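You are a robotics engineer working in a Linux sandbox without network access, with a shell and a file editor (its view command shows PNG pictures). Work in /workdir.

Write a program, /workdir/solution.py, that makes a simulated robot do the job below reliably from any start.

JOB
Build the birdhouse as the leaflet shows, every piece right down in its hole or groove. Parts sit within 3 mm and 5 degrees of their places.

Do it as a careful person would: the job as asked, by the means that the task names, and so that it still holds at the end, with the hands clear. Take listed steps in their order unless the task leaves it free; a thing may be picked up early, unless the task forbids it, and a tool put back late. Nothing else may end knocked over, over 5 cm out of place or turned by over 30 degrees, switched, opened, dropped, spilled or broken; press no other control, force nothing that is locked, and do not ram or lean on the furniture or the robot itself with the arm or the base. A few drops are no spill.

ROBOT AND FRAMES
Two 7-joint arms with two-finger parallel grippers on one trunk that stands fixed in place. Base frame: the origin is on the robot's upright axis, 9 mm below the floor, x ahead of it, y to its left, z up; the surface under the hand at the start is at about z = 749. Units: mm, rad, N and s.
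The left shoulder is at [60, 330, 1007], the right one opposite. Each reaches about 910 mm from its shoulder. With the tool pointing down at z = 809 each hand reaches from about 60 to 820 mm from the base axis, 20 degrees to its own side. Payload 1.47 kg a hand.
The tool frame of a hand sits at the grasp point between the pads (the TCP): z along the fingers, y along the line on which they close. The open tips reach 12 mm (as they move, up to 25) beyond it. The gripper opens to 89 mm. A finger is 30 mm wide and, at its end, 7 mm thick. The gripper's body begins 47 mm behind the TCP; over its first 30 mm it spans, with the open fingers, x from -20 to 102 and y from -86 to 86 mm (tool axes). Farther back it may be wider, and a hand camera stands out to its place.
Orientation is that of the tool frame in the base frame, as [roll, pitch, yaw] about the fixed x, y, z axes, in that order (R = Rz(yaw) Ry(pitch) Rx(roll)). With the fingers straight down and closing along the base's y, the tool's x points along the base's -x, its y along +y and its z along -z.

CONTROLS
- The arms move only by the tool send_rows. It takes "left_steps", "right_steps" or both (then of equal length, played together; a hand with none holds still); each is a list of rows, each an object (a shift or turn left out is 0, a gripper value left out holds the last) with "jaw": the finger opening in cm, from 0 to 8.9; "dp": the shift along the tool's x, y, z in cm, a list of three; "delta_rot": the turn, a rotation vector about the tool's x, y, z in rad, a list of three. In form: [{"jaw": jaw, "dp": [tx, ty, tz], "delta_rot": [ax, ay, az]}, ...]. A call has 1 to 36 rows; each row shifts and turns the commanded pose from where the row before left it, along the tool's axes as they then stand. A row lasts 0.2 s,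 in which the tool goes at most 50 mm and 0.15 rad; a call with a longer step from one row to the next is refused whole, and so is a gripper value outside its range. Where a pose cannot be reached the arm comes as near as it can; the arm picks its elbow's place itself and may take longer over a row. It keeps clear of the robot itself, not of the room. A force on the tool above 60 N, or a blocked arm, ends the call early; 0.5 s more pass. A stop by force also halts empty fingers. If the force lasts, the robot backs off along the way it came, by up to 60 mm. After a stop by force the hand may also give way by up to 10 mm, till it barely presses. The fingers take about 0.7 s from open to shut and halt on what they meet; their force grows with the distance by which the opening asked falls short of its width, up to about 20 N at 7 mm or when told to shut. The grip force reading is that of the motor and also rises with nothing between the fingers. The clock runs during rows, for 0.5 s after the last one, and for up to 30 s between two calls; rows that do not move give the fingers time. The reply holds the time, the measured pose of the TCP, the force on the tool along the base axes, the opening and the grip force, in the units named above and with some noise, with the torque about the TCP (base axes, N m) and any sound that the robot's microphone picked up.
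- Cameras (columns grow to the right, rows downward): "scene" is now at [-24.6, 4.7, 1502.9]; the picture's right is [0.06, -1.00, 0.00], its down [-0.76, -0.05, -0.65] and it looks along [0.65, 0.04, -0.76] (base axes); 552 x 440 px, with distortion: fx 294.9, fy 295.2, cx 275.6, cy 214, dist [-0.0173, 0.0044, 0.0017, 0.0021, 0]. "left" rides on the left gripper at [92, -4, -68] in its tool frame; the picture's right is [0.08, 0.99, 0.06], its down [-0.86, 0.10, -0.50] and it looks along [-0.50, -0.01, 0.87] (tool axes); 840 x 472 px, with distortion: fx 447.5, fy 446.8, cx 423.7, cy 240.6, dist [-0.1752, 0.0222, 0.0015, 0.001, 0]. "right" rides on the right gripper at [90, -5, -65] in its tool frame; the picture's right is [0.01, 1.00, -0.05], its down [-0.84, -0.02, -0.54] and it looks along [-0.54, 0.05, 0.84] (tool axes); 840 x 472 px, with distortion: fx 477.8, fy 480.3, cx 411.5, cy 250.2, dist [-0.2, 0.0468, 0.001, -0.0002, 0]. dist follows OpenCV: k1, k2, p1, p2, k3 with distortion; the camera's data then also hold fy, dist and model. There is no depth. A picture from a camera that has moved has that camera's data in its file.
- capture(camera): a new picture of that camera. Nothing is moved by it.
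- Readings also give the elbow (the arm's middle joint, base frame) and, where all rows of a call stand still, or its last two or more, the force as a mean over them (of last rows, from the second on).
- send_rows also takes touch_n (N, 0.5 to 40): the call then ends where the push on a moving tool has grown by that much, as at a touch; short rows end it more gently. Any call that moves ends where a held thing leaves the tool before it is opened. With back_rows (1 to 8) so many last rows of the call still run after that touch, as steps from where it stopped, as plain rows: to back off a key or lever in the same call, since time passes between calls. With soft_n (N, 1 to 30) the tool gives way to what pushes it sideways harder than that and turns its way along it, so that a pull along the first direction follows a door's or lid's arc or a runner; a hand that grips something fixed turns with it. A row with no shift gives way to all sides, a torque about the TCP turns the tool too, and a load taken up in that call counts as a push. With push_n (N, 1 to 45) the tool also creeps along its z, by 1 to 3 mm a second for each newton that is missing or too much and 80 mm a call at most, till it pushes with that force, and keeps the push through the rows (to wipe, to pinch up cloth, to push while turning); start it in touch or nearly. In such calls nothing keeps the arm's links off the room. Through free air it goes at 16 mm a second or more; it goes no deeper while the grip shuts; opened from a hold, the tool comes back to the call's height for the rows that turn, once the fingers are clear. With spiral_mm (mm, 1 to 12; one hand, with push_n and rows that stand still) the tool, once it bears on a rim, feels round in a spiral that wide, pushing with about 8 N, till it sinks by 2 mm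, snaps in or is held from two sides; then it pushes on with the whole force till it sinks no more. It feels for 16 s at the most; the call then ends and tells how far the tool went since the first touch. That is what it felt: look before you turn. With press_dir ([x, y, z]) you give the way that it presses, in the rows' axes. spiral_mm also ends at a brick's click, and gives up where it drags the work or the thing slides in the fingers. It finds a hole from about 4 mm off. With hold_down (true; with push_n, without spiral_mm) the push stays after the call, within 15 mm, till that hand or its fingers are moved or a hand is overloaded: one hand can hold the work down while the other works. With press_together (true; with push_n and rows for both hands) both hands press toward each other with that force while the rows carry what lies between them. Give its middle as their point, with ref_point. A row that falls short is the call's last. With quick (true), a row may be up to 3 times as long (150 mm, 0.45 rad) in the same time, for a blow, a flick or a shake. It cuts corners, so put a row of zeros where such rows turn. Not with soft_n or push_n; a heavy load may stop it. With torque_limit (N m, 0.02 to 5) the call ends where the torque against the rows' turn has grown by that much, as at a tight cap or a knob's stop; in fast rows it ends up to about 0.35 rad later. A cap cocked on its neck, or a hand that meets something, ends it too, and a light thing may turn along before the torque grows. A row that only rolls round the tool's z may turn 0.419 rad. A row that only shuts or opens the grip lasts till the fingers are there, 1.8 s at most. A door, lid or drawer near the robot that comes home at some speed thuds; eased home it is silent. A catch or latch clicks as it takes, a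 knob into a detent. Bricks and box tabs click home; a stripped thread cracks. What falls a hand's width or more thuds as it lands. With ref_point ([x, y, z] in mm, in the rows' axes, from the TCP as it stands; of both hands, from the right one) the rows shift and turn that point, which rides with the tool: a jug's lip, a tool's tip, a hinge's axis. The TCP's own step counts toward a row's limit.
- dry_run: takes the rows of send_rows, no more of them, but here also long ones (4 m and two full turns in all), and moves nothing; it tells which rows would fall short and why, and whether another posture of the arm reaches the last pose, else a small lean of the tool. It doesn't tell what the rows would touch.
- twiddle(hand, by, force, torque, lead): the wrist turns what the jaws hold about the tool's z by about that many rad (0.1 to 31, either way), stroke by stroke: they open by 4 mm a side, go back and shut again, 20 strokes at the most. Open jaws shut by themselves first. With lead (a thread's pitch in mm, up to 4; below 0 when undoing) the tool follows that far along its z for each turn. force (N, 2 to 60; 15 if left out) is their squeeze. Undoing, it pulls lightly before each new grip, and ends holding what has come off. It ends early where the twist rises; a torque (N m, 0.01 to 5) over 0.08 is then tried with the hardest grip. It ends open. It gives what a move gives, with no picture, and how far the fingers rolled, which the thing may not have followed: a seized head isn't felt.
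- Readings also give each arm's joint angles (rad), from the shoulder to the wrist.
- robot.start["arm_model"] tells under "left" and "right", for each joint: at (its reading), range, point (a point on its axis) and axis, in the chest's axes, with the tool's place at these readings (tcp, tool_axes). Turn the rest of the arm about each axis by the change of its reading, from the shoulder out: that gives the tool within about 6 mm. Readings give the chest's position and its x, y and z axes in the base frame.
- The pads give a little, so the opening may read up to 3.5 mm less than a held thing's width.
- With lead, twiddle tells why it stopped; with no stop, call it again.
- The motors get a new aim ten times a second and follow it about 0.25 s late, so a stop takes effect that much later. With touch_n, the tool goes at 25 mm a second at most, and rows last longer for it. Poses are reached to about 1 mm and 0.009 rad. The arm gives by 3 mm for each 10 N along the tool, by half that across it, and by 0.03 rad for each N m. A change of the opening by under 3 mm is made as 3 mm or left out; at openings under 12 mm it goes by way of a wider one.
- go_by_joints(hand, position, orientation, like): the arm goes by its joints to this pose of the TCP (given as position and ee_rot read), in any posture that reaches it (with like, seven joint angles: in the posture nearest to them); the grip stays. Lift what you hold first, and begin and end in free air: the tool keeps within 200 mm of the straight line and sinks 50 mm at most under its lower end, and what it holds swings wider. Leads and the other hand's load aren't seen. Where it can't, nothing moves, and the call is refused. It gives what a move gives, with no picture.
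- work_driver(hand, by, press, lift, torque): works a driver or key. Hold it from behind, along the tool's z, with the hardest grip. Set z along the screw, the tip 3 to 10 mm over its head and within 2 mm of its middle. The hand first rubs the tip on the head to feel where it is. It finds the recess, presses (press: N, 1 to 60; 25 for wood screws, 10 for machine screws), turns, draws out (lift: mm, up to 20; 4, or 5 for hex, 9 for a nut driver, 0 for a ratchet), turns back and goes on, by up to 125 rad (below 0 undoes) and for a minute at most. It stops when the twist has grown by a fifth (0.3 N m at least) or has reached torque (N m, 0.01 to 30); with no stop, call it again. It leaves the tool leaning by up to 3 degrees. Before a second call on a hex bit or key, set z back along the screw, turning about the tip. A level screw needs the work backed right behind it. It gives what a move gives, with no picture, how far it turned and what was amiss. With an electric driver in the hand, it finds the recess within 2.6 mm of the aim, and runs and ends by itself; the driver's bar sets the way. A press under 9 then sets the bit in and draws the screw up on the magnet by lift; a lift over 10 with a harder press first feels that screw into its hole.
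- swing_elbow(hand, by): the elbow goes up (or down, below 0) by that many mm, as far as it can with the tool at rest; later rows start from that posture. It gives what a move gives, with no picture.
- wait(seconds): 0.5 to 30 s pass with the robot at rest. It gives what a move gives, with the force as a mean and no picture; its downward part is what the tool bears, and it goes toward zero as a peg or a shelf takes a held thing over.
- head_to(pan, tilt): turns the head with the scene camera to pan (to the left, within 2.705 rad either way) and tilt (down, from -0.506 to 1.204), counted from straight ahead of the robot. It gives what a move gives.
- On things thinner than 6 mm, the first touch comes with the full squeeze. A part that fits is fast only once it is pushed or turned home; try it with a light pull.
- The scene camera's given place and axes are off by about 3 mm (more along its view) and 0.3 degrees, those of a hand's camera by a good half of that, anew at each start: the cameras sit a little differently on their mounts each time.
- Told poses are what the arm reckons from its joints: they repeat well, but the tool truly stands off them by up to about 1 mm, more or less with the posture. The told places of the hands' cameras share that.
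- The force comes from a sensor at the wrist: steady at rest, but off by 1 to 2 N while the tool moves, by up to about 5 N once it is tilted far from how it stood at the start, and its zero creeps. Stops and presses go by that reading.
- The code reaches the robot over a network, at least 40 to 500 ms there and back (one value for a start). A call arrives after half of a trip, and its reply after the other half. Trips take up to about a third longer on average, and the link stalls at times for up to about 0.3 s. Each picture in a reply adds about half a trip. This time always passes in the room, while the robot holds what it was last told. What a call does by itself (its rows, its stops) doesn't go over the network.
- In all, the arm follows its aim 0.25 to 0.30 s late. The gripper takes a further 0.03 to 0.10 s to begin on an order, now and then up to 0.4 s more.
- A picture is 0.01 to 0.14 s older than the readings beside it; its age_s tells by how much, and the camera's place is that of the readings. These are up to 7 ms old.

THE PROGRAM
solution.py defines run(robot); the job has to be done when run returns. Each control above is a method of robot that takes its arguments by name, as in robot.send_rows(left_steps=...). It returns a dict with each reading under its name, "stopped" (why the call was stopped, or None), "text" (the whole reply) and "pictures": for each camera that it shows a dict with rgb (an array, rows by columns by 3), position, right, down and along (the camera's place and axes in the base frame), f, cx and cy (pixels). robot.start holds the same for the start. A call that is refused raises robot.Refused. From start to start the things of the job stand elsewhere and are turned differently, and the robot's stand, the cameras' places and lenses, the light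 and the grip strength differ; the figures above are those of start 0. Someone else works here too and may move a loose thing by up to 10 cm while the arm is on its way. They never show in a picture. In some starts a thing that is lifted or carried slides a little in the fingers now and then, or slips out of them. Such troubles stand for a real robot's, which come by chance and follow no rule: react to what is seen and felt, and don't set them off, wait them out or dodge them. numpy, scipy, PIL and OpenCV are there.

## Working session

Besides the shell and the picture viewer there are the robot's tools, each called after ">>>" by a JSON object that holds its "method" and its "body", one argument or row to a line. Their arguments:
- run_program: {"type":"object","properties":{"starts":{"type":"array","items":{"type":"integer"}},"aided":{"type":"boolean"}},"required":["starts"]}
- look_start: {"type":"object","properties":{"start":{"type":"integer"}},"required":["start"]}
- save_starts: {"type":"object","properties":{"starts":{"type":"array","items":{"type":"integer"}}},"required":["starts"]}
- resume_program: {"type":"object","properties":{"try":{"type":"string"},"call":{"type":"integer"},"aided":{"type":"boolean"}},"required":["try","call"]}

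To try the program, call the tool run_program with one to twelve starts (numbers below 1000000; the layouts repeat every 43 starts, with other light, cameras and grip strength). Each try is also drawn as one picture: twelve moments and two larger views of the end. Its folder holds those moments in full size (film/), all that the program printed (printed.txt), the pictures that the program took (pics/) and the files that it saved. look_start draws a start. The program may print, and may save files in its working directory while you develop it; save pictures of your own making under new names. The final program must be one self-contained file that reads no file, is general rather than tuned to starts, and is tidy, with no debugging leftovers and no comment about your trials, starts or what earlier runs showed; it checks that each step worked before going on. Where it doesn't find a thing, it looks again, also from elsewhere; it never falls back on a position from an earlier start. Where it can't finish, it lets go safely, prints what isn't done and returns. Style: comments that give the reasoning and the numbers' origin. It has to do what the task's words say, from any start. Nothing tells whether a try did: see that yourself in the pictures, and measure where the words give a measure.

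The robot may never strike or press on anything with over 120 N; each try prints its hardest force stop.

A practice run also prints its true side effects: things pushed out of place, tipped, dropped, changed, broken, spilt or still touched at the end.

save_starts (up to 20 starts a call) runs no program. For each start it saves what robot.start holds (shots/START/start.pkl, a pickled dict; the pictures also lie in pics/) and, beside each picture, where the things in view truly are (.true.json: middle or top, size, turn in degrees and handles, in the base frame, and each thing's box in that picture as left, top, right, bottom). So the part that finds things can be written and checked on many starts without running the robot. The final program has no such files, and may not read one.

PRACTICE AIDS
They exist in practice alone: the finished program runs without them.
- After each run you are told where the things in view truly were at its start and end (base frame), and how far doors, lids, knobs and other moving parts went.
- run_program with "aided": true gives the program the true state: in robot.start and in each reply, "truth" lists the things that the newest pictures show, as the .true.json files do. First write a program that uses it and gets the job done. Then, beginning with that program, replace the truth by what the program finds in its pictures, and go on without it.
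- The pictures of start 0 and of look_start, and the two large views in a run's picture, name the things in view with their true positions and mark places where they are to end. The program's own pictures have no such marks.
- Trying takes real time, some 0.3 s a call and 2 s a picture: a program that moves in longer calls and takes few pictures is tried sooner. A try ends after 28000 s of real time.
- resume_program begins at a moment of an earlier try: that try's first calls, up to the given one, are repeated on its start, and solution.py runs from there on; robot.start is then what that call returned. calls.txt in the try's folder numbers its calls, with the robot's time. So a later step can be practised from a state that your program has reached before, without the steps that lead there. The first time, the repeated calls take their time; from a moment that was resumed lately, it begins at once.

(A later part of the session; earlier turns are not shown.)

```bash
cd /workdir/dev && cat src/80_job.py | sed -n 1,420p
```

```text
# ----------------------------------------------------------------------------------------------
# The job
# ----------------------------------------------------------------------------------------------

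POST_TOP = FLOOR_TOP + 100
# The leaflet's steps 2 to 9 (step 1 is the floor itself). For each piece: how far it goes down
# from where it first meets the house, and each place of its foot on the floor (x, y, z, turn).
STEPS = {
    "post": (13, [(*at, FLOOR_TOP - 13, 0) for at in POST_HOLES]),
    "plain wall": (100, [(0, HOUSE_Y + POST_AT, FLOOR_TOP, 0)]),
    "window wall": (100, [(x, HOUSE_Y, FLOOR_TOP, np.pi / 2) for x in (POST_AT, -POST_AT)]),
    "door wall": (100, [(0, HOUSE_Y - POST_AT, FLOOR_TOP, 0)]),
    "perch": (HOLE_DEPTH, [(*PERCH_HOLE, FLOOR_TOP - HOLE_DEPTH, 0)]),
    "fence": (HOLE_DEPTH, [(*at, FLOOR_TOP - HOLE_DEPTH, 0) for at in FENCE_SLOTS]),
    "ceiling": (8, [(0, HOUSE_Y, POST_TOP, 0)]),
    "roof": (24, [(0, HOUSE_Y, POST_TOP + 9, 0)]),
    "chimney": (12, [(0, HOUSE_Y, POST_TOP + 9 + 88 - 12, 0)]),
}

# Places of the TCP (x, y to its own side, z, lean forward) whose views cover what the arms reach.
SURVEYS = [[(360, 330, 1150, 0.52), (630, 330, 1130, 0.6), (590, 100, 1130, 0.6),
            (390, 100, 1150, 0.55)],
           [(300, 200, 1080, 0.3), (450, 400, 1060, 0.45), (720, 280, 1080, 0.5),
            (520, 60, 1050, 0.4)]]
TOUCH = 6  # N: well above the 2 N that the sensor is off while the tool moves
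LIGHT = 3  # N: the least touch that is felt surely, in slow rows
RUB = 4  # N: the least pressure on a fallen piece that the arm's 1 mm steps never undo
CORNER = 4.5  # N: a wall swings in the pads from about 7 N on one corner
PUSH = 12  # N: enough for a chamfer to bend the arm by half a millimetre, and half the pads' hold
DOWN = 3.5  # mm: a piece measured lower than this is in; on a rim it is at least 7 mm too high
ASTRAY = 1.7  # mm: more than a post's play in its hole, with what a right fit may add
AWKWARD = 7  # from this cost on, two easy moves may be better than the direct one
ROUNDS = 20  # so many moves and tries for each piece


def borne_out(piece, views, others, expected):
    """The support of a piece's edges. Where little of it is in sight, this tends to that of a right
    pose if the piece is expected there, else to that of a wrong one."""
    share, amount = edge_support([piece], views, others)
    return np.average([share, PLAIN if expected else 0.25], weights=[amount, 20])


def likeliest(piece, poses, views, others, freedom, expected):
    """Fit the piece from each pose: (support, pose) of the best."""
    results = [(0.0, piece.T)]
    for T in poses:
        copy = piece.at(T)
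        fit([copy], views, others, [freedom(copy)] + [Rounding(copy, v) for v in views], 10, 6)
        results.append((borne_out(copy, views, others, expected), copy.T))
    return max(results, key=lambda result: result[0])


class Builder:
    def __init__(self, robot):
        self.robot, self.rig, self.scene = robot, Rig(robot), Scene()
        self.load = None  # the piece that is in a hand
        self.taken = self.grip = None  # the grip on it, as it was taken and as last seen
        self.seats = {}  # for each piece that is built in, its place in the floor's frame
        self.failures = Counter()  # in this step, for each style of grip and each slid piece

    # Moving

    def loaded(self, hand):
        return self.load is not None and self.grip.hand == hand

    def mind_load(self):
        if self.load:
            piece, hand = self.load, self.grip.hand
            piece.T = self.rig.tool(hand) @ inv(self.grip.T)
            if self.rig.opening(hand) < 2:
                self.load = None
                raise Lost(piece, "slipped out of the fingers")

    def move(self, hand, poses, step=45, **options):
        stopped = self.rig.move(hand, poses, step, **options)
        if stopped and "as was asked" not in stopped: debug("   stopped", stopped)
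        self.mind_load()
        return stopped

    def obstacles(self, hand):
        return self.scene.besides([self.load] * self.loaded(hand)) + self.rig.bodies(OTHER[hand])

    def route(self, hand, end):
        def bodies_at(T):
            load = [self.load.at(T @ inv(self.grip.T))] if self.loaded(hand) else []
            return arm_bodies(hand, T, self.rig.opening(hand)) + load

        return route(self.scene, hand, self.rig.tool(hand), end, bodies_at, self.obstacles(hand))

    def cross(self, hand, poses):
        """Go through poses in free air."""
        stopped = self.move(hand, poses)
        off = inv(poses[-1]) @ self.rig.tool(hand)
        if norm(off[:3, 3]) > 4 or norm(rotvec(off)) > 0.04: debug("   travel off", hand, off[:3, 3], rotvec(off), poses[-1][:3, 3], self.rig.reading[hand + "_joint angles"])
        self.rig.unwind(hand)
        self.mind_load()
        if stopped or norm(off[:3, 3]) > 15 or norm(rotvec(off)) > 0.15:
            raise Trouble(f"the {hand} arm didn't get where it was sent")

    def descend(self, hand, poses):
        """Go down through the poses by feel; back up and False if something is in the way."""
        start = self.rig.tool(hand)
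        if not self.rig.reaches(hand, poses):
            raise Trouble(f"the {hand} arm doesn't reach so far")
        if not self.move(hand, poses, 10, touch_n=TOUCH):
            return True
        debug("   TOUCHED at", self.rig.tool(hand)[:3, 3], "for", poses[-1][:3, 3])
        passed = [T for T in poses if T[2, 3] > self.rig.tool(hand)[2, 3]]
        self.move(hand, passed[::-1] + [start], 15)
        return False

    def travel(self, hand, end):
        """Go up, across and down to a pose; False if something was felt on the way down."""
        lack, across, down = self.route(hand, end)
        if lack > 0.5: debug("   route lacks", lack)
        if lack > 15 and not self.loaded(OTHER[hand]):
            _, aside, rest = self.route(OTHER[hand], home(OTHER[hand]))
            self.cross(OTHER[hand], aside + rest)
            _, across, down = self.route(hand, end)
        self.cross(hand, across)
        return not down or self.descend(hand, down)

    def right_wrists(self):
        for hand in filter(self.rig.turned_over, SIDE):
            tool = self.rig.tool(hand)
            self.move(hand, [within_reach(hand, shifted(tool, (home(hand) - tool)[2, 3] * Z))])
            with contextlib.suppress(self.robot.Refused):
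                self.rig.reset_posture(hand)
            debug("   righted", hand, self.rig.reading[hand + "_joint angles"])
            self.mind_load()

    # Looking

    def sweep(self, places):
        views = []
        for hand in SIDE:
            if not self.loaded(hand):
                for x, y, z, lean in places:
                    self.cross(hand, [pose((x, y * SIDE[hand], z), attitude(-lean * Y, 0))])
                    views.append(self.rig.look(hand))
                self.cross(hand, [home(hand)])
        return views + [self.rig.look("scene")]

    def watch_from(self, hand, point, liking, keep_free=()):
        """Bring the hand to a good vantage on the point; tells whether there was one."""
        now, things = self.rig.tool(hand), self.obstacles(hand) + list(keep_free)
        found = vantages(self.scene, hand, now, self.rig.lenses[hand], point, things, liking)
        for _, T in itertools.islice(found, 10):
            if T is not now:
                lack, across, down = self.route(hand, T)
                if lack > 10 or not self.rig.reaches(hand, across + down):
                    debug("   vantage refused", lack)
                    continue
                self.cross(hand, across)
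                self.move(hand, down)
            self.rig.jaws(hand, 89)
            return True
        return False

    def views_round(self, hand, point, count, earlier=()):
        """Views of a point, each turned as far as may be from the others; the hand ends at home."""
        views = []

        def alike(camera):
            turns = [norm(rotvec(inv(v.T) @ camera)) + norm(v.T[:3, 2] - camera[:3, 2])
                     for v in (*earlier, *views)]
            return 1.5 * (np.pi + 2 - min(turns, default=0))

        while len(views) < count and self.watch_from(hand, point, alike):
            views.append(self.rig.look(hand))
        self.travel(hand, home(hand))
        return views

    def survey(self):
        rig, scene = self.rig, self.scene
        for hand in SIDE:
            rig.reset_posture(hand)
        rig.reading = self.robot.head_to(pan=0, tilt=0.9)
        views = self.sweep(SURVEYS[0])
        scene.find_table(views)
        if scene.find_missing(views, (PLAIN + SURE) / 2):
            rig.mounts = settle_mounts(views)
            views += self.sweep(SURVEYS[1])
            for kind in scene.find_missing(views, SURE):
                raise Stuck(f"the {kind} isn't to be seen")
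        rig.mounts = settle_mounts(views)
        # Views with the cameras turned other ways tell their errors from the things' places.
        for hand in SIDE:
            views += self.views_round(hand, scene.one("floor").middle + 80 * SIDE[hand] * Y, 3,
                                      [v for v in views if v.camera == hand])
        for _ in range(3):
            scene.calibrate(views)
            rig.mounts = settle_mounts(views)
        for kind in ("perch", "chimney"):  # these may be in their rack, or anywhere else
            goal = scene.one("floor").seat(*STEPS[kind][1][0])
            piece = Thing(kind, goal, scene.scale)
            self.find(piece, goal, views)
            scene.things.append(piece)
        snap("survey", scene, views)

    def post_observer(self, grip, target, source=None):
        """The working hand's camera can't tell well how the piece sits between the pads, so the
        other hand watches from the side, along the line on which the fingers close. False if the
        working arm leaves it no room for that."""
        piece, goal, hand = target.piece, target.T, OTHER[grip.hand]
        heights = (0, target.sink + HOVER, target.sink + HOVER + 60)
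        needed = [body for T in (shifted(goal, up * Z) for up in heights)
                  for body in grip.bodies(T, OPEN_TO_TAKE) + [piece.at(T)]]
        if source:
            needed += grip.bodies(source.T, 0) + grip.bodies(shifted(source.T, 120 * Z), 0)
        screens = self.scene.besides([piece])
        marks = piece.at(shifted(goal, target.sink * Z)).world(piece.shape.surface_samples(60)[0])
        marks = marks[marks[:, 2] <= np.median(marks[:, 2])]

        def liking(camera):
            sideways = abs(camera[:3, 2] @ (goal @ grip.T)[:3, 1])
            return 2.5 * (1 - sideways) ** 2 + 4 * hidden(camera[:3, 3], marks, screens).mean()

        if self.watch_from(hand, piece.at(goal).middle + 0.4 * target.sink * Z, liking, needed):
            return True
        debug("   no vantage")
        self.travel(hand, home(hand))
        return False

    def find(self, thing, goal, views=None):
        """Look for a thing in the views, or round where it was last; then on all the table; and
        each time more closely where it seems to be."""
        debug("   FIND", thing.kind, thing.middle)
        spot = thing.middle
        for closely, enough in zip((views is None, True, False, True), (0.5, 0.46, 0.46, SURE)):
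            spot = np.r_[spot[:2], self.scene.z + 40]
            if views is None:
                views = []
                for hand in SIDE:  # a load is kept well over the table
                    self.travel(hand, shifted(home(hand), 120 * self.loaded(hand) * X))
                for hand in SIDE:
                    if closely and not self.loaded(hand):
                        views += self.views_round(hand, spot, 3 if self.load else 2, views)
                views += [self.rig.look("scene")] if closely else self.sweep(sum(SURVEYS, []))
            near = (spot, 220) if closely else None
            found, spot = self.scene.locate(thing, views, near, goal, enough)
            if found:
                return
            views = None
        raise Stuck(f"the {thing.kind} isn't to be seen")

    def carriers(self, stand):
        """The built-in pieces that a piece touches at the stand, and where in the floor's frame."""
        rim = stand.piece.at(stand.seat).world(stand.piece.shape.edge_samples()[0])
        near = {t: rim[t.at(seat).distance(rim) < 2] for t, seat in self.seats.items()
                if self.scene.base[t] is stand.base}
        return {t: points for t, points in near.items() if len(points)}

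    def reseat(self, beyond):
        """Reckon pieces that seem so far off their holes to be in them, lest wrong fits add up."""
        for piece, seat in self.seats.items():
            T = self.scene.base[piece].T @ seat
            if piece.kind in RACKS and apart(piece, T) > beyond:
                piece.T = T

    def aim(self, stand):
        """The stand's pose, as the pieces that carry it have shifted in their 0.5 mm of play."""
        carriers = self.carriers(stand)
        if not carriers:
            return stand.T
        drawn = apply(stand.base.T, np.vstack(list(carriers.values())))
        seen = np.vstack([apply(t.T @ inv(self.seats[t]), p) for t, p in carriers.items()])
        return level_move(drawn, seen) @ stand.T

    def seen_in_fingers(self, views, lowest):
        """The load's pose: as it was taken, unless the views clearly show that it has slid."""
        piece, tool, others = self.load, views[0].tool, self.scene.besides([self.load])

        def best(poses, expected):
            # Flat pads leave it free only to shift in their plane and to swing about their normal.
            shift, swing = (0.8, 0.02) if expected else (2, 0.05)
            spread = (shift, 0.5, shift, 0.008, swing, 0.01)
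            poses = [T for T in poses if piece.at(T).corners[:, 2].min() > lowest - 7]
            return likeliest(piece, poses, views, others, lambda t: Freedom([t], tool, spread),
                             expected)

        def slid(downs, swings):
            return [shifted(tool @ pose(R=rot(swing * Y)) @ inv(self.taken.T), -down * Z)
                    for down in downs for swing in swings]

        as_taken = tool @ inv(self.taken.T)
        kept = best([as_taken] + [piece.T] * int(apart(piece, as_taken) > 4), True)
        moved = best(slid(range(-14, 48, 4), [0]), False)
        if max(kept[0], moved[0]) < 0.5:
            swings = (0.12, -0.12, 0.25, -0.25, 0.4, -0.4)
            moved = best(slid(range(0, 32, 6), swings) + [moved[1]], False)
        debug("   in fingers", kept[0], moved[0], "SLID" * int(moved[0] > kept[0] + CLEARLY))
        return moved[1] if moved[0] > kept[0] + CLEARLY else kept[1]

    def measure(self, stand):
        """See how the load sits in the fingers, and where the things are that it goes on."""
        scene, piece, hand = self.scene, self.load, self.grip.hand
        views = [self.rig.look(hand), self.rig.look(OTHER[hand])]
        if stand.base is not scene.table:
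            group = scene.group(stand.base)
            before = carried(group, group[0].T)
            # All is reckoned against the working hand, so the other has the errors of both.
            freedoms = [Freedom(views[1:], views[1].tool, (0.8, 0.8, 0.8, 0.0015, 0.0015, 0.0015)),
                        on_table(group, 2, 0.015, 1)]
            fit(group, views, scene.things, freedoms, 12, 6)
            if piece.T[2, 3] - stand.T[2, 3] > stand.sink:  # lower down, it hides its carriers
                freedoms += [on_table([t], 0.4, 0.4 / t.shape.high[0])
                             for t in self.carriers(stand)]
            fit(group, views, scene.things, freedoms, 5)
            self.reseat(ASTRAY)
            share = edge_support(group, views, scene.things)[0]
            debug("   base", share, group[0].middle - before[0].middle)
            if share < SURE:
                snap("lost", scene, views)
                adopt(group, before)
                raise Lost(stand.base, "isn't where it was")
        piece.T = self.seen_in_fingers(views, piece.at(stand.T).corners[:, 2].min())
        self.grip = self.grip.at(inv(piece.T) @ views[0].tool)
        debug("   measure slid", apply(piece.T, self.taken.T[:3, 3]) - views[0].tool[:3, 3], np.degrees(rotvec(piece.T @ self.taken.T @ inv(views[0].tool))), "err", piece.T[:3, 3] - self.aim(stand)[:3, 3], np.degrees(rotvec(piece.T @ inv(self.aim(stand)))))
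        snap("measure", scene, views)

    def sits(self, stand):
        """Whether the stand's piece is seen to sit right down at it. Earlier pieces that are missed
        in the same views no longer count as built in."""
        scene, piece = self.scene, stand.piece
        group, others = scene.group(stand.base), scene.besides([piece])
        views = [self.rig.look(hand) for hand in SIDE]

        def in_its_hole(thing):
            return on_table([thing], 0.5, 0.6 / thing.shape.high[0], 2, 0.02)

        for again in (False, True):
            if again:
                views = self.views_round("left", piece.middle, 1)
                views += self.views_round("right", piece.middle, 2, views)
            freedoms = [on_table(group, 2, 0.015, 0.3)] + arm_errors(views)
            fit(group, views, scene.things, freedoms, 10)
            goal = self.aim(stand)
            share, T = likeliest(piece, [goal], views, others, in_its_hole, True)
            rival, raised = likeliest(piece, [shifted(goal, up * Z) for up in (4, 8, 13)], views,
                                      others, in_its_hole, False)
            T = raised if rival > share + CLEARLY else T
            debug("   check", share, rival, T[:3, 3] - goal[:3, 3], np.degrees(rotvec(T @ inv(goal))))
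            snap("check", scene, views)
            if max(share, rival) > LIKELY and T[2, 3] - goal[2, 3] < 2.8 and tilt_of(T) < 0.08:
                piece.T = level_move(piece.at(goal).corners, piece.at(T).corners) @ goal
                self.seats = {t: seat for t, seat in self.seats.items()
                              if borne_out(t, views, scene.things, True) > GONE}
                return True
        return False

    # Handling

    def take(self, grip, stand):
        rig, scene, hand, piece = self.rig, self.scene, grip.hand, stand.piece
        tips = grip.bodies(stand.T, 0)[0].corners[:, 2].min()
        # Onto a piece that lies askew, the pads come the last stretch along its faces.
        across = (stand.T @ grip.T)[:3, 1] * (not stand.sink)
        entry = np.round((stand.top + 2 - tips) * Z - 25 * across[2] * across)

        def above(z):
            return within_reach(hand, shifted(stand.T @ grip.T, (*entry[:2], z - tips)))

        def look():
            if not scene.track(piece, [rig.look(hand)]) or apart(piece, planned) > 6:
                raise Lost(piece, "isn't where it was")

        def go_down(poses):
            if not self.descend(hand, poses):
                self.failures[grip.style] += 1
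                raise Lost(piece, "or something near it was in the fingers' way")

        planned = piece.T
        self.travel(hand, above(max(scene.z + CRUISE, stand.top + 30)))
        rig.jaws(hand, grip.width + stand.play)
        look()
        go_down([above(stand.top + 15)])
        look()
        tool = in_steps(rig.tool(hand), rig.tool(hand), stand.T @ grip.T)
        go_down([shifted(tool, entry), shifted(tool, (*entry[:2], min(entry[2], 25))), tool])
        rig.jaws(hand, 0)
        debug("   grip", rig.opening(hand), grip.width, rig.reading[hand + "_contact_force"], "off", rig.tool(hand)[:3, 3] - (stand.T @ grip.T)[:3, 3])
        if not -3.6 < rig.opening(hand) - grip.width < 2.5:  # the pads give by up to 3.5 mm
            self.failures[grip.style] += 1
            self.leave(hand, grip.width + stand.play)
            raise Lost(piece, "wasn't gripped well")
        piece.T = stand.T
        self.load, self.taken = piece, grip.at(inv(piece.T) @ rig.tool(hand))
        self.grip = self.taken
        scene.base.pop(piece, None)
        self.move(hand, [shifted(rig.tool(hand), (stand.sink + 8) * Z)], 5)

    def insert(self, stand, watched):
        """Put the load right down at the stand; watched tells whether the other hand is in place.

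        A piece that lands on the rim is felt in. A wall would swing in the pads meanwhile and lever
        the posts out, so it is lifted and tried again, a little to each side."""
        rig, piece, hand, sink = self.rig, self.load, self.grip.hand, stand.sink
        grooved = sink > 50
        # Slowly where it may meet something. The arm gives, so the aim lies under the seat.
        strokes = [(-2.5, 1.5, PUSH), (-6, 1, PUSH)]
        tries = [(0 * X, force) for force in (10, 16, 22)]
        if grooved:
            strokes = [(sink - 5, 0.8, CORNER), (5, 4, PUSH)] + strokes
            tries = [(aside, 0) for aside in (0 * X, 0 * X, Y, -Y, X, -X)]

        def error():
            return piece.T[:3, 3] - self.aim(stand)[:3, 3]

        def line_up(height):
            for _ in range(3):
                tool = rig.tool(hand)
                better = in_steps(tool, piece.T, shifted(self.aim(stand) @ pose(aside), height * Z))
                if np.allclose(better[:2], tool[:2], atol=1e-3) and abs(error()[2] - height) < 2:
                    break
                self.move(hand, [better], 4, touch_n=PUSH)

        def lower(height, step, **options):
            return self.move(hand, [shifted(rig.tool(hand), (height - error()[2]) * Z)], step,
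                             **options)
```

```bash
cd /workdir/dev && cat src/80_job.py | sed -n 420,670p
```

```text
                             **options)

        def push_down():
            for height, step, touch in strokes:
                at_an_end = error()[2] < DOWN or grooved and error()[2] > sink - 10
                if at_an_end and rig.force(hand)[2] > free + 2:
                    break
                if error()[2] > height and lower(height, step, touch_n=touch):
                    break
            debug("   down", error(), rig.reading[hand + "_contact_force"], bool(rig.reading["stopped"]))
            self.measure(stand)

        for _ in range(2):  # a load that has slid hangs lower, and may touch on the first way down
            arrived = self.travel(hand, shifted(self.aim(stand) @ self.grip.T, (sink + HOVER) * Z))
            watched = watched or self.post_observer(self.grip, stand)
            self.measure(stand)
            if arrived:
                break
        else:
            raise Lost(stand.base, "or something on it was in the way")
        for aside, force in tries:
            if (norm(rotvec(inv(self.taken.T) @ self.grip.T)) > 0.1
                    and not Station(self.scene, [stand]).best(self.grip)[1]):
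                break
            if error()[2] < sink + 2:
                lower(sink + 4, 6)
            if norm(error()[:2]) > 3:
                line_up(max(error()[2], sink + 10))
            line_up(sink + 4)
            self.measure(stand)
            if error()[2] > sink + 1:
                line_up(sink + 4)
            debug("   error", error(), np.degrees(rotvec(piece.T @ inv(self.aim(stand)))))
            free = rig.force(hand)[2]
            push_down()
            if error()[2] > DOWN and sink and force:
                rig.press(hand, [{}, {}], force, spiral_mm=6)
                self.mind_load()
                debug("   FELT", error(), rig.reading["stopped"])
                push_down()
            if error()[2] < DOWN:
                return
            debug("   MISSED")
        lower(sink + 10, 6)
        raise Trouble(f"the {piece.kind} doesn't go in")

    def leave(self, hand, opening):
        """Let go, and draw the fingers straight up."""
        self.load = None
        self.rig.jaws(hand, max(13, opening))  # under 12 mm, the jaws would go by way of more
        self.move(hand, [within_reach(hand, shifted(self.rig.tool(hand), up * Z))
                         for up in (20, 40, 60, 90)], 20)

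    def tip_up(self, hand, tools, wall):
        """Make a tipping stroke, and shift the wall's top till it is seen to stand plumb."""
        rig = self.rig
        ahead = 2 * unit(tools[1][:3, 3] - tools[0][:3, 3])  # the finger springs back so far
        rig.send(hand, rows_through(tools[0], [shifted(tools[1], -0.4 * Z)], 4))
        debug("   flush", rig.force(hand), rig.tool(hand)[:3, 3] - tools[1][:3, 3])
        rig.send(hand, rows_through(tools[1], tools[2:], 5))  # only once the pad has its hold
        debug("   end", rig.force(hand), rig.tool(hand)[:3, 3] - tools[-1][:3, 3])
        for _ in range(2):
            poses = [shifted(wall.T, off * wall.T[:3, 1]) for off in (0, 3, -3, 6, -6)]
            share, T = likeliest(wall, poses, [rig.look(hand)], [],
                                 lambda t: on_table([t], 4, 0.03, 0.3, 0.06), False)
            debug("   plumb", share, 2 * (wall.middle[2] - self.scene.z) * T[2, 1] * T[:3, 1], wall.at(T).middle - wall.middle)
            if share > LIKELY:
                by = 2 * (wall.middle[2] - self.scene.z) * T[2, 1] * T[:3, 1]
                self.move(hand, [shifted(rig.tool(hand), by + ahead)], 2)

    def touch_down(self, stroke):
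        """Set the fingertips where a stroke begins; tells whether they met something there."""
        hand, start = stroke.hand, stroke.tools[0]
        self.rig.jaws(hand, stroke.opening)
        return (self.travel(hand, shifted(start, 7 * Z))
                and self.move(hand, [shifted(start, -8 * Z)], 0.7, touch_n=LIGHT))

    def rearrange(self, piece):
        """Slide a fallen piece clear, or tip it up if it is a wall; False if there is no way."""
        rig, slides = self.rig, Slides(self.scene, piece)
        stroke = piece.kind in WALLS and raising(slides)
        if not stroke and self.failures[piece] < 4:  # by then it is as far in the open as it gets
            self.failures[piece] += 1
            stroke = slides.into_the_open()
        if not stroke:
            return False
        hand, tools, _, outcome, tips = stroke
        steady = steadying(self.scene, piece, stroke)
        debug(" STROKE", hand, len(tools), stroke.opening, "tip" if tips else "slide", piece.middle, piece.at(outcome).middle, "held" * bool(steady))
        if steady and self.touch_down(steady):
            rig.press(steady.hand, [{}, {}], RUB, hold_down=True)
        if self.touch_down(stroke):
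            debug("   touched", rig.tool(hand)[:3, 3] - tools[0][:3, 3])
            piece.T = outcome
            if tips:
                self.tip_up(hand, tools, piece)
            else:
                rig.press(hand, rows_through(tools[0], tools, 3), RUB)
            self.move(hand, [shifted(rig.tool(hand), 8 * Z)], 1)
            if piece.kind == "perch" and tilt_of(piece.T) > 2.5:  # no grip gets it off its head
                ahead = unit(tools[-1][:3, 3] - tools[0][:3, 3])
                way = [-30 * ahead, -30 * ahead - 18 * Z, 20 * ahead - 18 * Z]
                self.move(hand, [shifted(rig.tool(hand), by) for by in way], 4, touch_n=TOUCH)
        self.travel(hand, home(hand))
        return True

    # Building

    def destination(self, scene, piece, place):
        floor = scene.one("floor")
        return leaving(scene, piece, floor, floor.seat(*place), STEPS[piece.kind][0] * scene.scale)

    def choose(self, pieces, target):
        """The next move. A piece that is still held goes to the target, or else is set aside."""
        if self.load:
            aside = sorted((station.best(self.grip) for station in parkings(self.scene, self.load)),
                           key=lambda option: option[0])
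            options = [option for option in [target.best(self.grip)] + aside if option[1]]
            if not options:
                return NO_PLAN
            cost, stand = options[self.failures[self.grip.style] % len(options)]
            return Plan(cost, self.grip, None, stand)
        source = taking(self.scene, pieces)
        plan = direct(source, target, self.failures)
        if plan.cost > AWKWARD:
            other = detour(source, target, self.failures)
            return other if other.cost < plan.cost else plan
        return plan

    def carry_out(self, plan):
        _, grip, source, target = plan
        debug(" plan", plan.cost, grip.style, "to", target.base.kind, target.T[:3, 3], "play", source and source.play, "t", self.rig.reading["time"])
        try:
            watched = self.post_observer(grip, target, source)
            if source:
                self.take(grip, source)
            self.insert(target, watched)
        except Trouble as trouble:
            self.failures[grip.style] += not isinstance(trouble, Lost)
            raise
        if target.base.kind.endswith("rack"):
            self.scene.base[self.load] = target.base
        self.leave(grip.hand, self.rig.opening(grip.hand) + target.play)

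    def clear_ahead(self, kind):
        """Move a loose piece now if, when its turn comes, the house would bar the way to it."""
        scene, piece = self.scene, self.scene.one(kind)
        before = list(STEPS)[:list(STEPS).index(kind)]
        house = [Thing(name, scene.one("floor").seat(*place), scene.scale)
                 for name in before for place in STEPS[name][1]]
        later = scene.with_things([t for t in scene.things if t.kind not in before] + house)
        source = taking(later, [piece])
        cost = next(cheapest(grips(kind, piece.scale), lambda g: source.best(g)[0]), NO_PLAN)[0]
        if cost > 3.5:
            target = self.destination(later, piece, STEPS[kind][1][0])
            plan = detour(taking(scene, [piece]), target, self.failures)
            debug("clear ahead", kind, cost, plan.cost)
            if plan.cost < direct(source, target, self.failures).cost + 1:
                self.carry_out(plan)

    def put_in(self, kind, place):
        """One round at building a piece in: a move, or the sight of it in its place (True)."""
        scene, goal = self.scene, self.scene.one("floor").seat(*place)
        loose = sorted((t for t in scene.all(kind) if t not in self.seats),
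                       key=lambda t: (t in scene.base, apart(t, goal)))
        piece = loose[0]
        target = self.destination(scene, piece, place)
        if not self.load and apart(piece, goal) < 10:
            stand = min(target.stands, key=lambda stand: norm(rotvec(inv(stand.T) @ piece.T)))
            if self.sits(stand):
                self.seats[piece], scene.base[piece] = stand.seat, stand.base
                return True
            self.find(piece, goal)
        plan = self.choose(loose if piece in scene.base else [piece], target)
        if not plan.target and not self.load and piece not in scene.base and self.rearrange(piece):
            self.find(piece, goal)
            return False
        if not plan.target:
            plan = self.choose(loose, target)
        if not plan.target:
            raise Stuck(f"no hand can bring the {kind} to its place")
        self.carry_out(plan)
        return False

    def persist(self, action, goal):
        """Repeat the action till it tells that it is done, and look for what gets lost."""
        lost = None
        self.failures.clear()
        for _ in range(ROUNDS):
            try:
                self.right_wrists()
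                if lost:
                    self.find(lost, self.scene.one("floor").seat(*goal))
                    lost = None
                if action():
                    return
            except Trouble as trouble:
                debug("   TROUBLE", trouble)
                print(f"{trouble}; trying again")
                lost = trouble.thing if isinstance(trouble, Lost) else lost
        raise Stuck("too many tries have failed")

    def build(self):
        self.survey()
        for kind in ("perch", "chimney"):
            self.persist(lambda: self.clear_ahead(kind) or True, STEPS[kind][1][0])
        for _ in range(2 * len(self.undone())):
            kind, place = self.undone()[0]
            debug(kind, place[:2])
            self.persist(lambda: self.put_in(kind, place), place)
            if not self.undone():
                debug("DONE")
                return
        raise Stuck("pieces keep coming out")

    def withdraw(self):
        """Put down what is held, and take the hands clear."""
        if self.load:
            hand = self.grip.hand
            tool = self.rig.tool(hand)
            self.rig.move(hand, [shifted(tool, (self.scene.z - tool[2, 3]) * Z)], 5, touch_n=TOUCH)
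            self.leave(hand, self.rig.opening(hand) + OPEN_TO_LEAVE)
        for hand in SIDE:
            self.travel(hand, home(hand))

    def undone(self):
        """The leaflet's places that are empty, in its order: (kind, place)."""
        def filled(kind, place):
            return any(t.kind == kind and norm(seat[:3, 3] / t.scale - place[:3]) < 10
                       for t, seat in self.seats.items())

        return [(kind, place) for kind, (_, places) in STEPS.items() for place in places
                if not filled(kind, place)]


def run(robot):
    builder = Builder(robot)
    try:
        builder.build()
        print("The birdhouse is built.")
    except (Stuck, Trouble, robot.Refused) as reason:
        debug("GAVE UP", reason)
        missing = ", ".join(kind for kind, _ in builder.undone())
        print(f"Stopped, as {reason}. Not built in: {missing}.")
    with contextlib.suppress(Trouble, robot.Refused):
        builder.withdraw()
```

```bash
cd /workdir/dev && cat src/50_scene.py; cat build.sh; cat src/05_debug.py
```

```text
# ----------------------------------------------------------------------------------------------
# What stands where
# ----------------------------------------------------------------------------------------------

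TABLE_GUESS = 745  # the height of the top as told, good to about 15 mm; it is then measured
PLAIN = 0.55  # a right pose has from this share of its edges borne out up to 0.9
SURE = 0.42  # halfway from there to 0.3, the most that a wrong pose gets by chance
LIKELY = 0.33  # enough for a thing that is looked for only where it is expected
GONE = 0.22  # where a thing is no longer, its unfitted edges get about 0.1
CLEARLY = 0.04  # more support than fits of one and the same pose differ by
LARGE = ("roof", "floor", "post rack", "wall rack", "ceiling", "leaflet")


class Trouble(Exception):
    """A step didn't work, and may be tried again."""


class Lost(Trouble):
    """A thing has to be looked for again."""

    def __init__(self, thing, why):
        super().__init__(f"the {thing.kind} {why}")
        self.thing = thing


class Stuck(Exception):
    """The job can't be finished."""


def carried(things, T):
    """Copies of things that stand together, with the first at T."""
    return [t.at(T @ inv(things[0].T) @ t.T) for t in things]


def adopt(things, copies):
    for thing, copy in zip(things, copies):
        thing.T, thing.scale = copy.T, copy.scale


class Scene:
    def __init__(self):
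        self.z, self.scale = TABLE_GUESS, 1.0
        self.table = None
        self.tints = {}  # of the table top, for each camera
        self.things = []
        self.base = {}  # for a piece, the rack or floor that it stands in

    def all(self, kind):
        return [t for t in self.things if t.kind == kind]

    def one(self, kind):
        return self.all(kind)[0]

    def group(self, thing):
        """The things that move as one with this thing, the lowest first."""
        base = self.base.get(thing, thing)
        return [base] + [t for t in self.things if self.base.get(t) is base]

    def besides(self, things):
        return [t for t in self.things if t not in things]

    def with_things(self, things):
        other = Scene()
        vars(other).update(vars(self), things=things)
        return other

    def free_seats(self, piece):
        """The places for the piece in its rack that no other piece takes up: (rack, pose)."""
        if piece.kind not in RACKS:
            return []
        name, depth, places = RACKS[piece.kind]
        rack = self.one(name)
        seats = [rack.seat(*at, RACK_TOP - depth) for at in places]
        return [(rack, T) for T in seats
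                if all(piece.at(T).gap(t, 2) > 1 for t in self.besides([piece, rack]))]

    def grid(self, z, step):
        return plane_grid(self.table.corners.min(0), self.table.corners.max(0), z, step)

    def inland(self, points):
        """How far the points are inside the table's outline, seen from above."""
        return (self.table.shape.high - np.abs(self.table.local(points)))[..., :2].min(-1)

    def overhang(self, thing):
        """How far a thing juts out over the table's far or side edges, where walls may stand."""
        normals, offsets = self.table.shape.normals[:4], self.table.shape.offsets[:4]
        away = normals @ self.table.local(np.zeros(3)) < offsets
        return (self.table.local(thing.corners) @ normals.T - offsets)[:, away].max()

    def clearance(self, bodies, things, enough):
        least = min(enough, *(body.corners[:, 2].min() - self.z for body in bodies))
        for body, thing in itertools.product(bodies, things):
            least = body.gap(thing, least)
        return least

    def rests(self, thing):
        return [pose(self.scale * T[:3, 3] + self.z * Z, T[:3, :3]) for T in thing.shape.rests()]

    def evidence(self, views, known):
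        return [Evidence(view, self.tints[view.camera], known) for view in views]

    def find_table(self, views):
        middle = plane_grid((350, -400), (750, 400), self.z, 8)
        for camera in {v.camera for v in views}:
            self.tints[camera] = table_tint([v for v in views if v.camera == camera], middle)
        grid = plane_grid((100, -1000), (1300, 1000), self.z, 8)
        green = mean_evidence(self.evidence(views, []), grid, TABLE) < -0.2
        green = cv2.morphologyEx(green.astype(np.uint8), cv2.MORPH_OPEN, np.ones((3, 3)))
        count, labels, stats, _ = cv2.connectedComponentsWithStats(green)
        if count < 2:
            raise Trouble("the table isn't in sight")
        areas = np.r_[0, stats[1:, cv2.CC_STAT_AREA]]
        top = grid[areas[labels] > areas.max() / 8]  # a row of things may cut the top in two
        centre, size, degrees = cv2.minAreaRect(top[:, :2].astype(np.float32))
        self.table = Thing("table", level(*centre, 0, np.radians(degrees)), 1.0,
                           Shape([box(*size, self.z - 1, self.z)]))

    def search(self, things, views, near=None, free=False, seats=(), surveying=False):
        """Look for things that stand together: (support of their edges, copies as found).

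        They are sought on the table (within near, a place and a distance) and at the seats; if
        free, in any attitude up to the house's height."""
        first, known = things[0], self.besides(things)
        evidence = self.evidence(views, known)
        for e in evidence * (not surveying):
            e.keep_to(self.table)
        big = first.shape.radius > 90
        rests = self.rests(first)[:1 if big and not free else None]
        points, normals, paints, _ = first.shape.surface_samples(400)
        paint = first.shape.paint
        heights = set()
        for rest in rests:
            upper = (paints == paint) & (normals @ rest[2, :3] > -0.5)
            heights.add(10 * round(apply(rest, first.scale * points[upper])[:, 2].mean() / 10))
        spots = []
        for z in self.z + np.arange(10, 160, 25) if free else sorted(heights):
            grid = self.grid(z, 8 if big else 4)
            allowed = self.inland(grid) > 0.35 * first.radius
            if near is not None:
                allowed &= norm((grid - near[0])[..., :2]) < near[1]
            spots += likely_spots(evidence, grid, allowed, paint, 0.8 * first.radius, 5)
        template = Template(things, big and not free, self.z)
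        best = (-np.inf, 0.0, things)

        def contest(poses, sunk=surveying):
            nonlocal best
            for T in poses:
                copies = carried(things, T)
                share, copy = self.try_pose(copies, views, known, free, surveying), copies[0]
                colour = template.scores(copy.T[None, :3, :3], copy.middle[None], evidence)[0]
                # Blocks have holes, so a piece that is plainly seen may reach into them.
                solid = [t for t in known if not big and (share < PLAIN or t.kind in HOLDS)]
                if (colour > 0.1 and share + 0.5 * colour > best[0]
                        and (sunk or self.clearance([copy], solid, 0) > -4)):
                    best = (share + 0.5 * colour, share, copies)

        # By colour, the sides of these look much alike.
        ways = {"floor": (0, 1, 2, 3), "roof": (0, 1), "post rack": (0, 2)}.get(first.kind, (0,))
        contest(seats, True)
        for i, T in enumerate(rough_poses(first, template, rests, spots, evidence, free, 3)[:12]):
            if i < 2 or best[1] < PLAIN:
                contest(T @ level(0, 0, 0, k * np.pi / 2) for k in ways)
        if first.kind == "post rack":  # three of its posts also fit if it is taken one pitch off
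            contest([best[2][0].seat(pitch, 0, 0) for pitch in (66, -66)])
        if len(rests) > 1 and best[1]:  # colour tells well where it lies, but hardly which way
            contest(rough_poses(first, template, rests, [best[2][0].middle], evidence, free, 12))
        if first.kind in WALLS and best[1]:  # it is all but square
            middle = pose(first.scale * first.shape.middle)
            contest([best[2][0].T @ middle @ pose(R=rot(k * np.pi / 2 * Y)) @ inv(middle)
                     for k in (1, 2, 3)])
        return best[1:]

    def try_pose(self, things, views, known, free, surveying):
        """Fit things from a rough pose, and tell how well the pictures bear them out."""
        first = things[0]
        fresh = not self.besides(self.all("leaflet"))  # the table's height isn't measured yet
        unknown = fresh or first.kind == "leaflet"  # nor is the thing's scale
        tilt = 0.2 if free else 0.1 if tilt_of(first.T) > 0.5 else 0.0
        rise = 8 if free or fresh else 1
        turn = min(0.3, 15 / first.radius)
        freedoms = [Freedom(things, pose(first.middle if tilt else first.T[:3, 3]),
                            (8, 8, rise, tilt, tilt, turn, 0.06 * unknown))]
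        as_told = [v.T for v in views]
        if surveying and first.radius > 60:
            freedoms += mount_errors(views)
        for reach in (24, 10) if unknown else (12,):
            fit(things, views, known, freedoms, reach, 8)
        share, amount = edge_support(things, views, known)
        for view, T in zip(views, as_told):
            view.T = T
        return share * amount / (amount + 5)

    def kit(self, kind):
        """A new thing, with the pieces that come in it."""
        base = Thing(kind, pose(), self.scale)
        stock = {"post rack": ["post", "fence"], "wall rack": ["plain wall"]}.get(kind, [])
        return [base] + [Thing(name, base.seat(*at, RACK_TOP - RACKS[name][1]), self.scale)
                         for name in stock for at in RACKS[name][2]]

    def find_missing(self, views, enough):
        """Look for the large things not yet found, the plainest first; returns those still missing.

        Each one found explains a part of the views, so that the others may then stand out."""
        def missing():
            return [kind for kind in LARGE if not self.all(kind)]

        before = missing()
        for kind in before:
            share, things = self.search(self.kit(kind), views, surveying=True)
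            debug("found", kind, share)
            if share > enough:
                self.things += things
                self.base.update({t: things[0] for t in things[1:]})
                if kind == "wall rack":
                    self.tell_walls(things[1:], views)
                if kind in ("roof", "floor", "post rack"):
                    self.calibrate(views)
        return before if missing() == before else self.find_missing(views, enough)

    def tell_walls(self, walls, views):
        """Give the four walls the kinds whose paints fit them best, taken together."""
        total = Counter()
        for wall, kind in itertools.product(walls, set(WALLS)):
            points, normals, paints, _ = SHAPES[kind].surface_samples(400)
            points, normals = wall.world(points), normals @ wall.T[:3, :3].T
            for view in views:
                pixels = view.project(points)[0]
                facing = (normals * unit(view.eye - points)).sum(1)
                seen = (view.shows(pixels) & (facing > 0.2)
                        & ~hidden(view.eye, points, self.things + view.hands, wall))
                misfits = paint_misfits(tints(view.sample(pixels)), self.tints[view.camera])
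                total[wall, kind] += (seen * facing) @ misfits[np.arange(len(paints)), paints]
        kinds = min(itertools.permutations(WALLS),
                    key=lambda kinds: sum(total[pair] for pair in zip(walls, kinds)))
        for wall, kind in zip(walls, kinds):
            wall.kind, wall.shape = kind, SHAPES[kind]

    def calibrate(self, views):
        """Fit the things, the table's height, the kit's scale and the cameras' mounts at once."""
        things = self.besides(self.all("leaflet"))
        feet = [pose(self.group(t)[0].T[:3, 3]) for t in things]
        freedoms = [on_table(self.group(t), 3, 0.03) for t in things if t not in self.base]
        freedoms.append(Freedom(things, feet, (0, 0, 5, 0, 0, 0, 0.02)))
        fit(things, views, self.things, freedoms + mount_errors(views) + arm_errors(views), 8, 2)
        self.z, self.scale = things[0].T[2, 3], things[0].scale

    def track(self, thing, views, enough=LIKELY):
        """Follow a small move of a thing, with all that stands with it; False if it is gone."""
        group = self.group(thing)
        if edge_support([thing], views, self.things)[1] < 20:  # too little of it is in sight
            debug("   track", thing.kind, "unseen")
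            return True
        askew, others = tilt_of(group[0].T) > 0.05, self.besides(group)
        spread = (3, 3, 0.3, 0.01 * askew, 0.01 * askew, 4 / group[0].radius)
        share, copies = -1, group
        for shift in 7 * np.array([0 * X, X, -X, Y, -Y]):
            if share < PLAIN:
                moved = carried(group, shifted(group[0].T, shift))
                fit(moved, views, others, [Freedom(moved, pose(moved[0].middle), spread)], 12, 6)
                support = min(edge_support(some, views, others + moved)[0]
                              for some in (moved, [moved[group.index(thing)]]))
                if support > share + 2 * CLEARLY:
                    share, copies = support, moved
        debug("   track", thing.kind, share, copies[0].middle - group[0].middle)
        if share > enough:
            adopt(group, copies)
        snap("track", self, views)
        return share > enough

    def locate(self, thing, views, near, goal, enough):
        """Look for a thing that may have been moved or have fallen, even into its goal, and for
        whatever else has moved. Returns whether it is found, and where it seems to be."""
        snap("refind", self, views)
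        for base in self.besides(list(self.base) + [thing] * (thing.kind in HOLDS)):
            if not self.track(base, views, PLAIN if thing in self.group(base) else LIKELY):
                around = near if base is thing else (base.middle, 160)
                share, copies = self.search(self.group(base), views, around, seats=[base.T])
                debug("   refound", base.kind, share, copies[0].middle)
                if share > SURE:
                    adopt(self.group(base), copies)
                elif thing in self.group(base):
                    return False, copies[0].middle
        if thing.kind not in HOLDS or thing in self.base and self.track(thing, views):
            return True, thing.middle
        self.base.pop(thing, None)
        racked = self.free_seats(thing)
        seats = [T for _, T in racked] + [goal, thing.T]
        share, (copy,) = self.search([thing], views, near, False, seats)
        near = (copy.middle, 0) if share > PLAIN else near
        other, (askew,) = self.search([thing], views, near, True, seats + [copy.T])
        debug("   refound", thing.kind, share, copy.middle, tilt_of(copy.T), "free", other, askew.middle, tilt_of(askew.T))
        if other > share + 0.08:  # with more freedom, a fit is always a little better
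            share, copy = other, askew
        if thing.kind in ("plain wall", "ceiling") and copy.T[2, 2] < 0:
            board = copy.shape.prisms[0]  # its outline fits as well either way up
            copy.T = copy.seat(*2 * board.corners.mean(0)) @ pose(R=rot(np.pi * Y))
        if share > enough:
            thing.T = copy.T
            self.base.update({thing: rack for rack, T in racked if apart(thing, T) < 8})
        snap("refind", self, views)
        return share > enough, copy.middle


#!/bin/bash
# sol.py = sources + debug tail (for offline tools); "dbg" installs that; "go" installs the clean program
cd /workdir/dev
cat src/*.py debug_tail.py > sol.py
[ "$1" = "dbg" ] && cp sol.py /workdir/solution.py
[ "$1" = "go" ] && cat $(ls src/*.py | grep -v 05_debug) | grep -vE '^\s*(if .*: )?(debug|snap)\(' > /workdir/solution.py
[ "$1" = "drop" ] && cat sol.py drop_tail.py > /workdir/solution.py
[ "$1" = "bias" ] && cat sol.py bias_tail.py > /workdir/solution.py
[ "$1" = "exp" ] && cat sol.py resume_tail.py $2 > /workdir/solution.py
exit 0
LOG, SNAPS = [], []
def debug(*a):
    import numpy as np
    with np.printoptions(suppress=True, precision=2, linewidth=200):
        LOG.append(" ".join(str(round(float(x), 3) if isinstance(x, (float, np.floating)) else x) for x in a))
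def snap(tag, scene, views):
    import numpy as np
    def pack(t):
        return (t.kind, t.T.copy(), t.scale, None if t.kind in SHAPES else t.shape.made)
    if LOG: LOG[-1] += " #%d" % len(SNAPS)
    SNAPS.append(dict(tag=tag, z=scene.z, scale=scene.scale, tints=dict(scene.tints), table=(scene.table.T, scene.table.shape.high), things=[pack(t) for t in scene.things],
                      base={scene.things.index(a): scene.things.index(b) for a, b in scene.base.items() if a in scene.things},
                      views=[(v.number, v.camera, v.T.copy(), v.tool, [pack(t) for t in v.hands], v.first) for v in views]))
```

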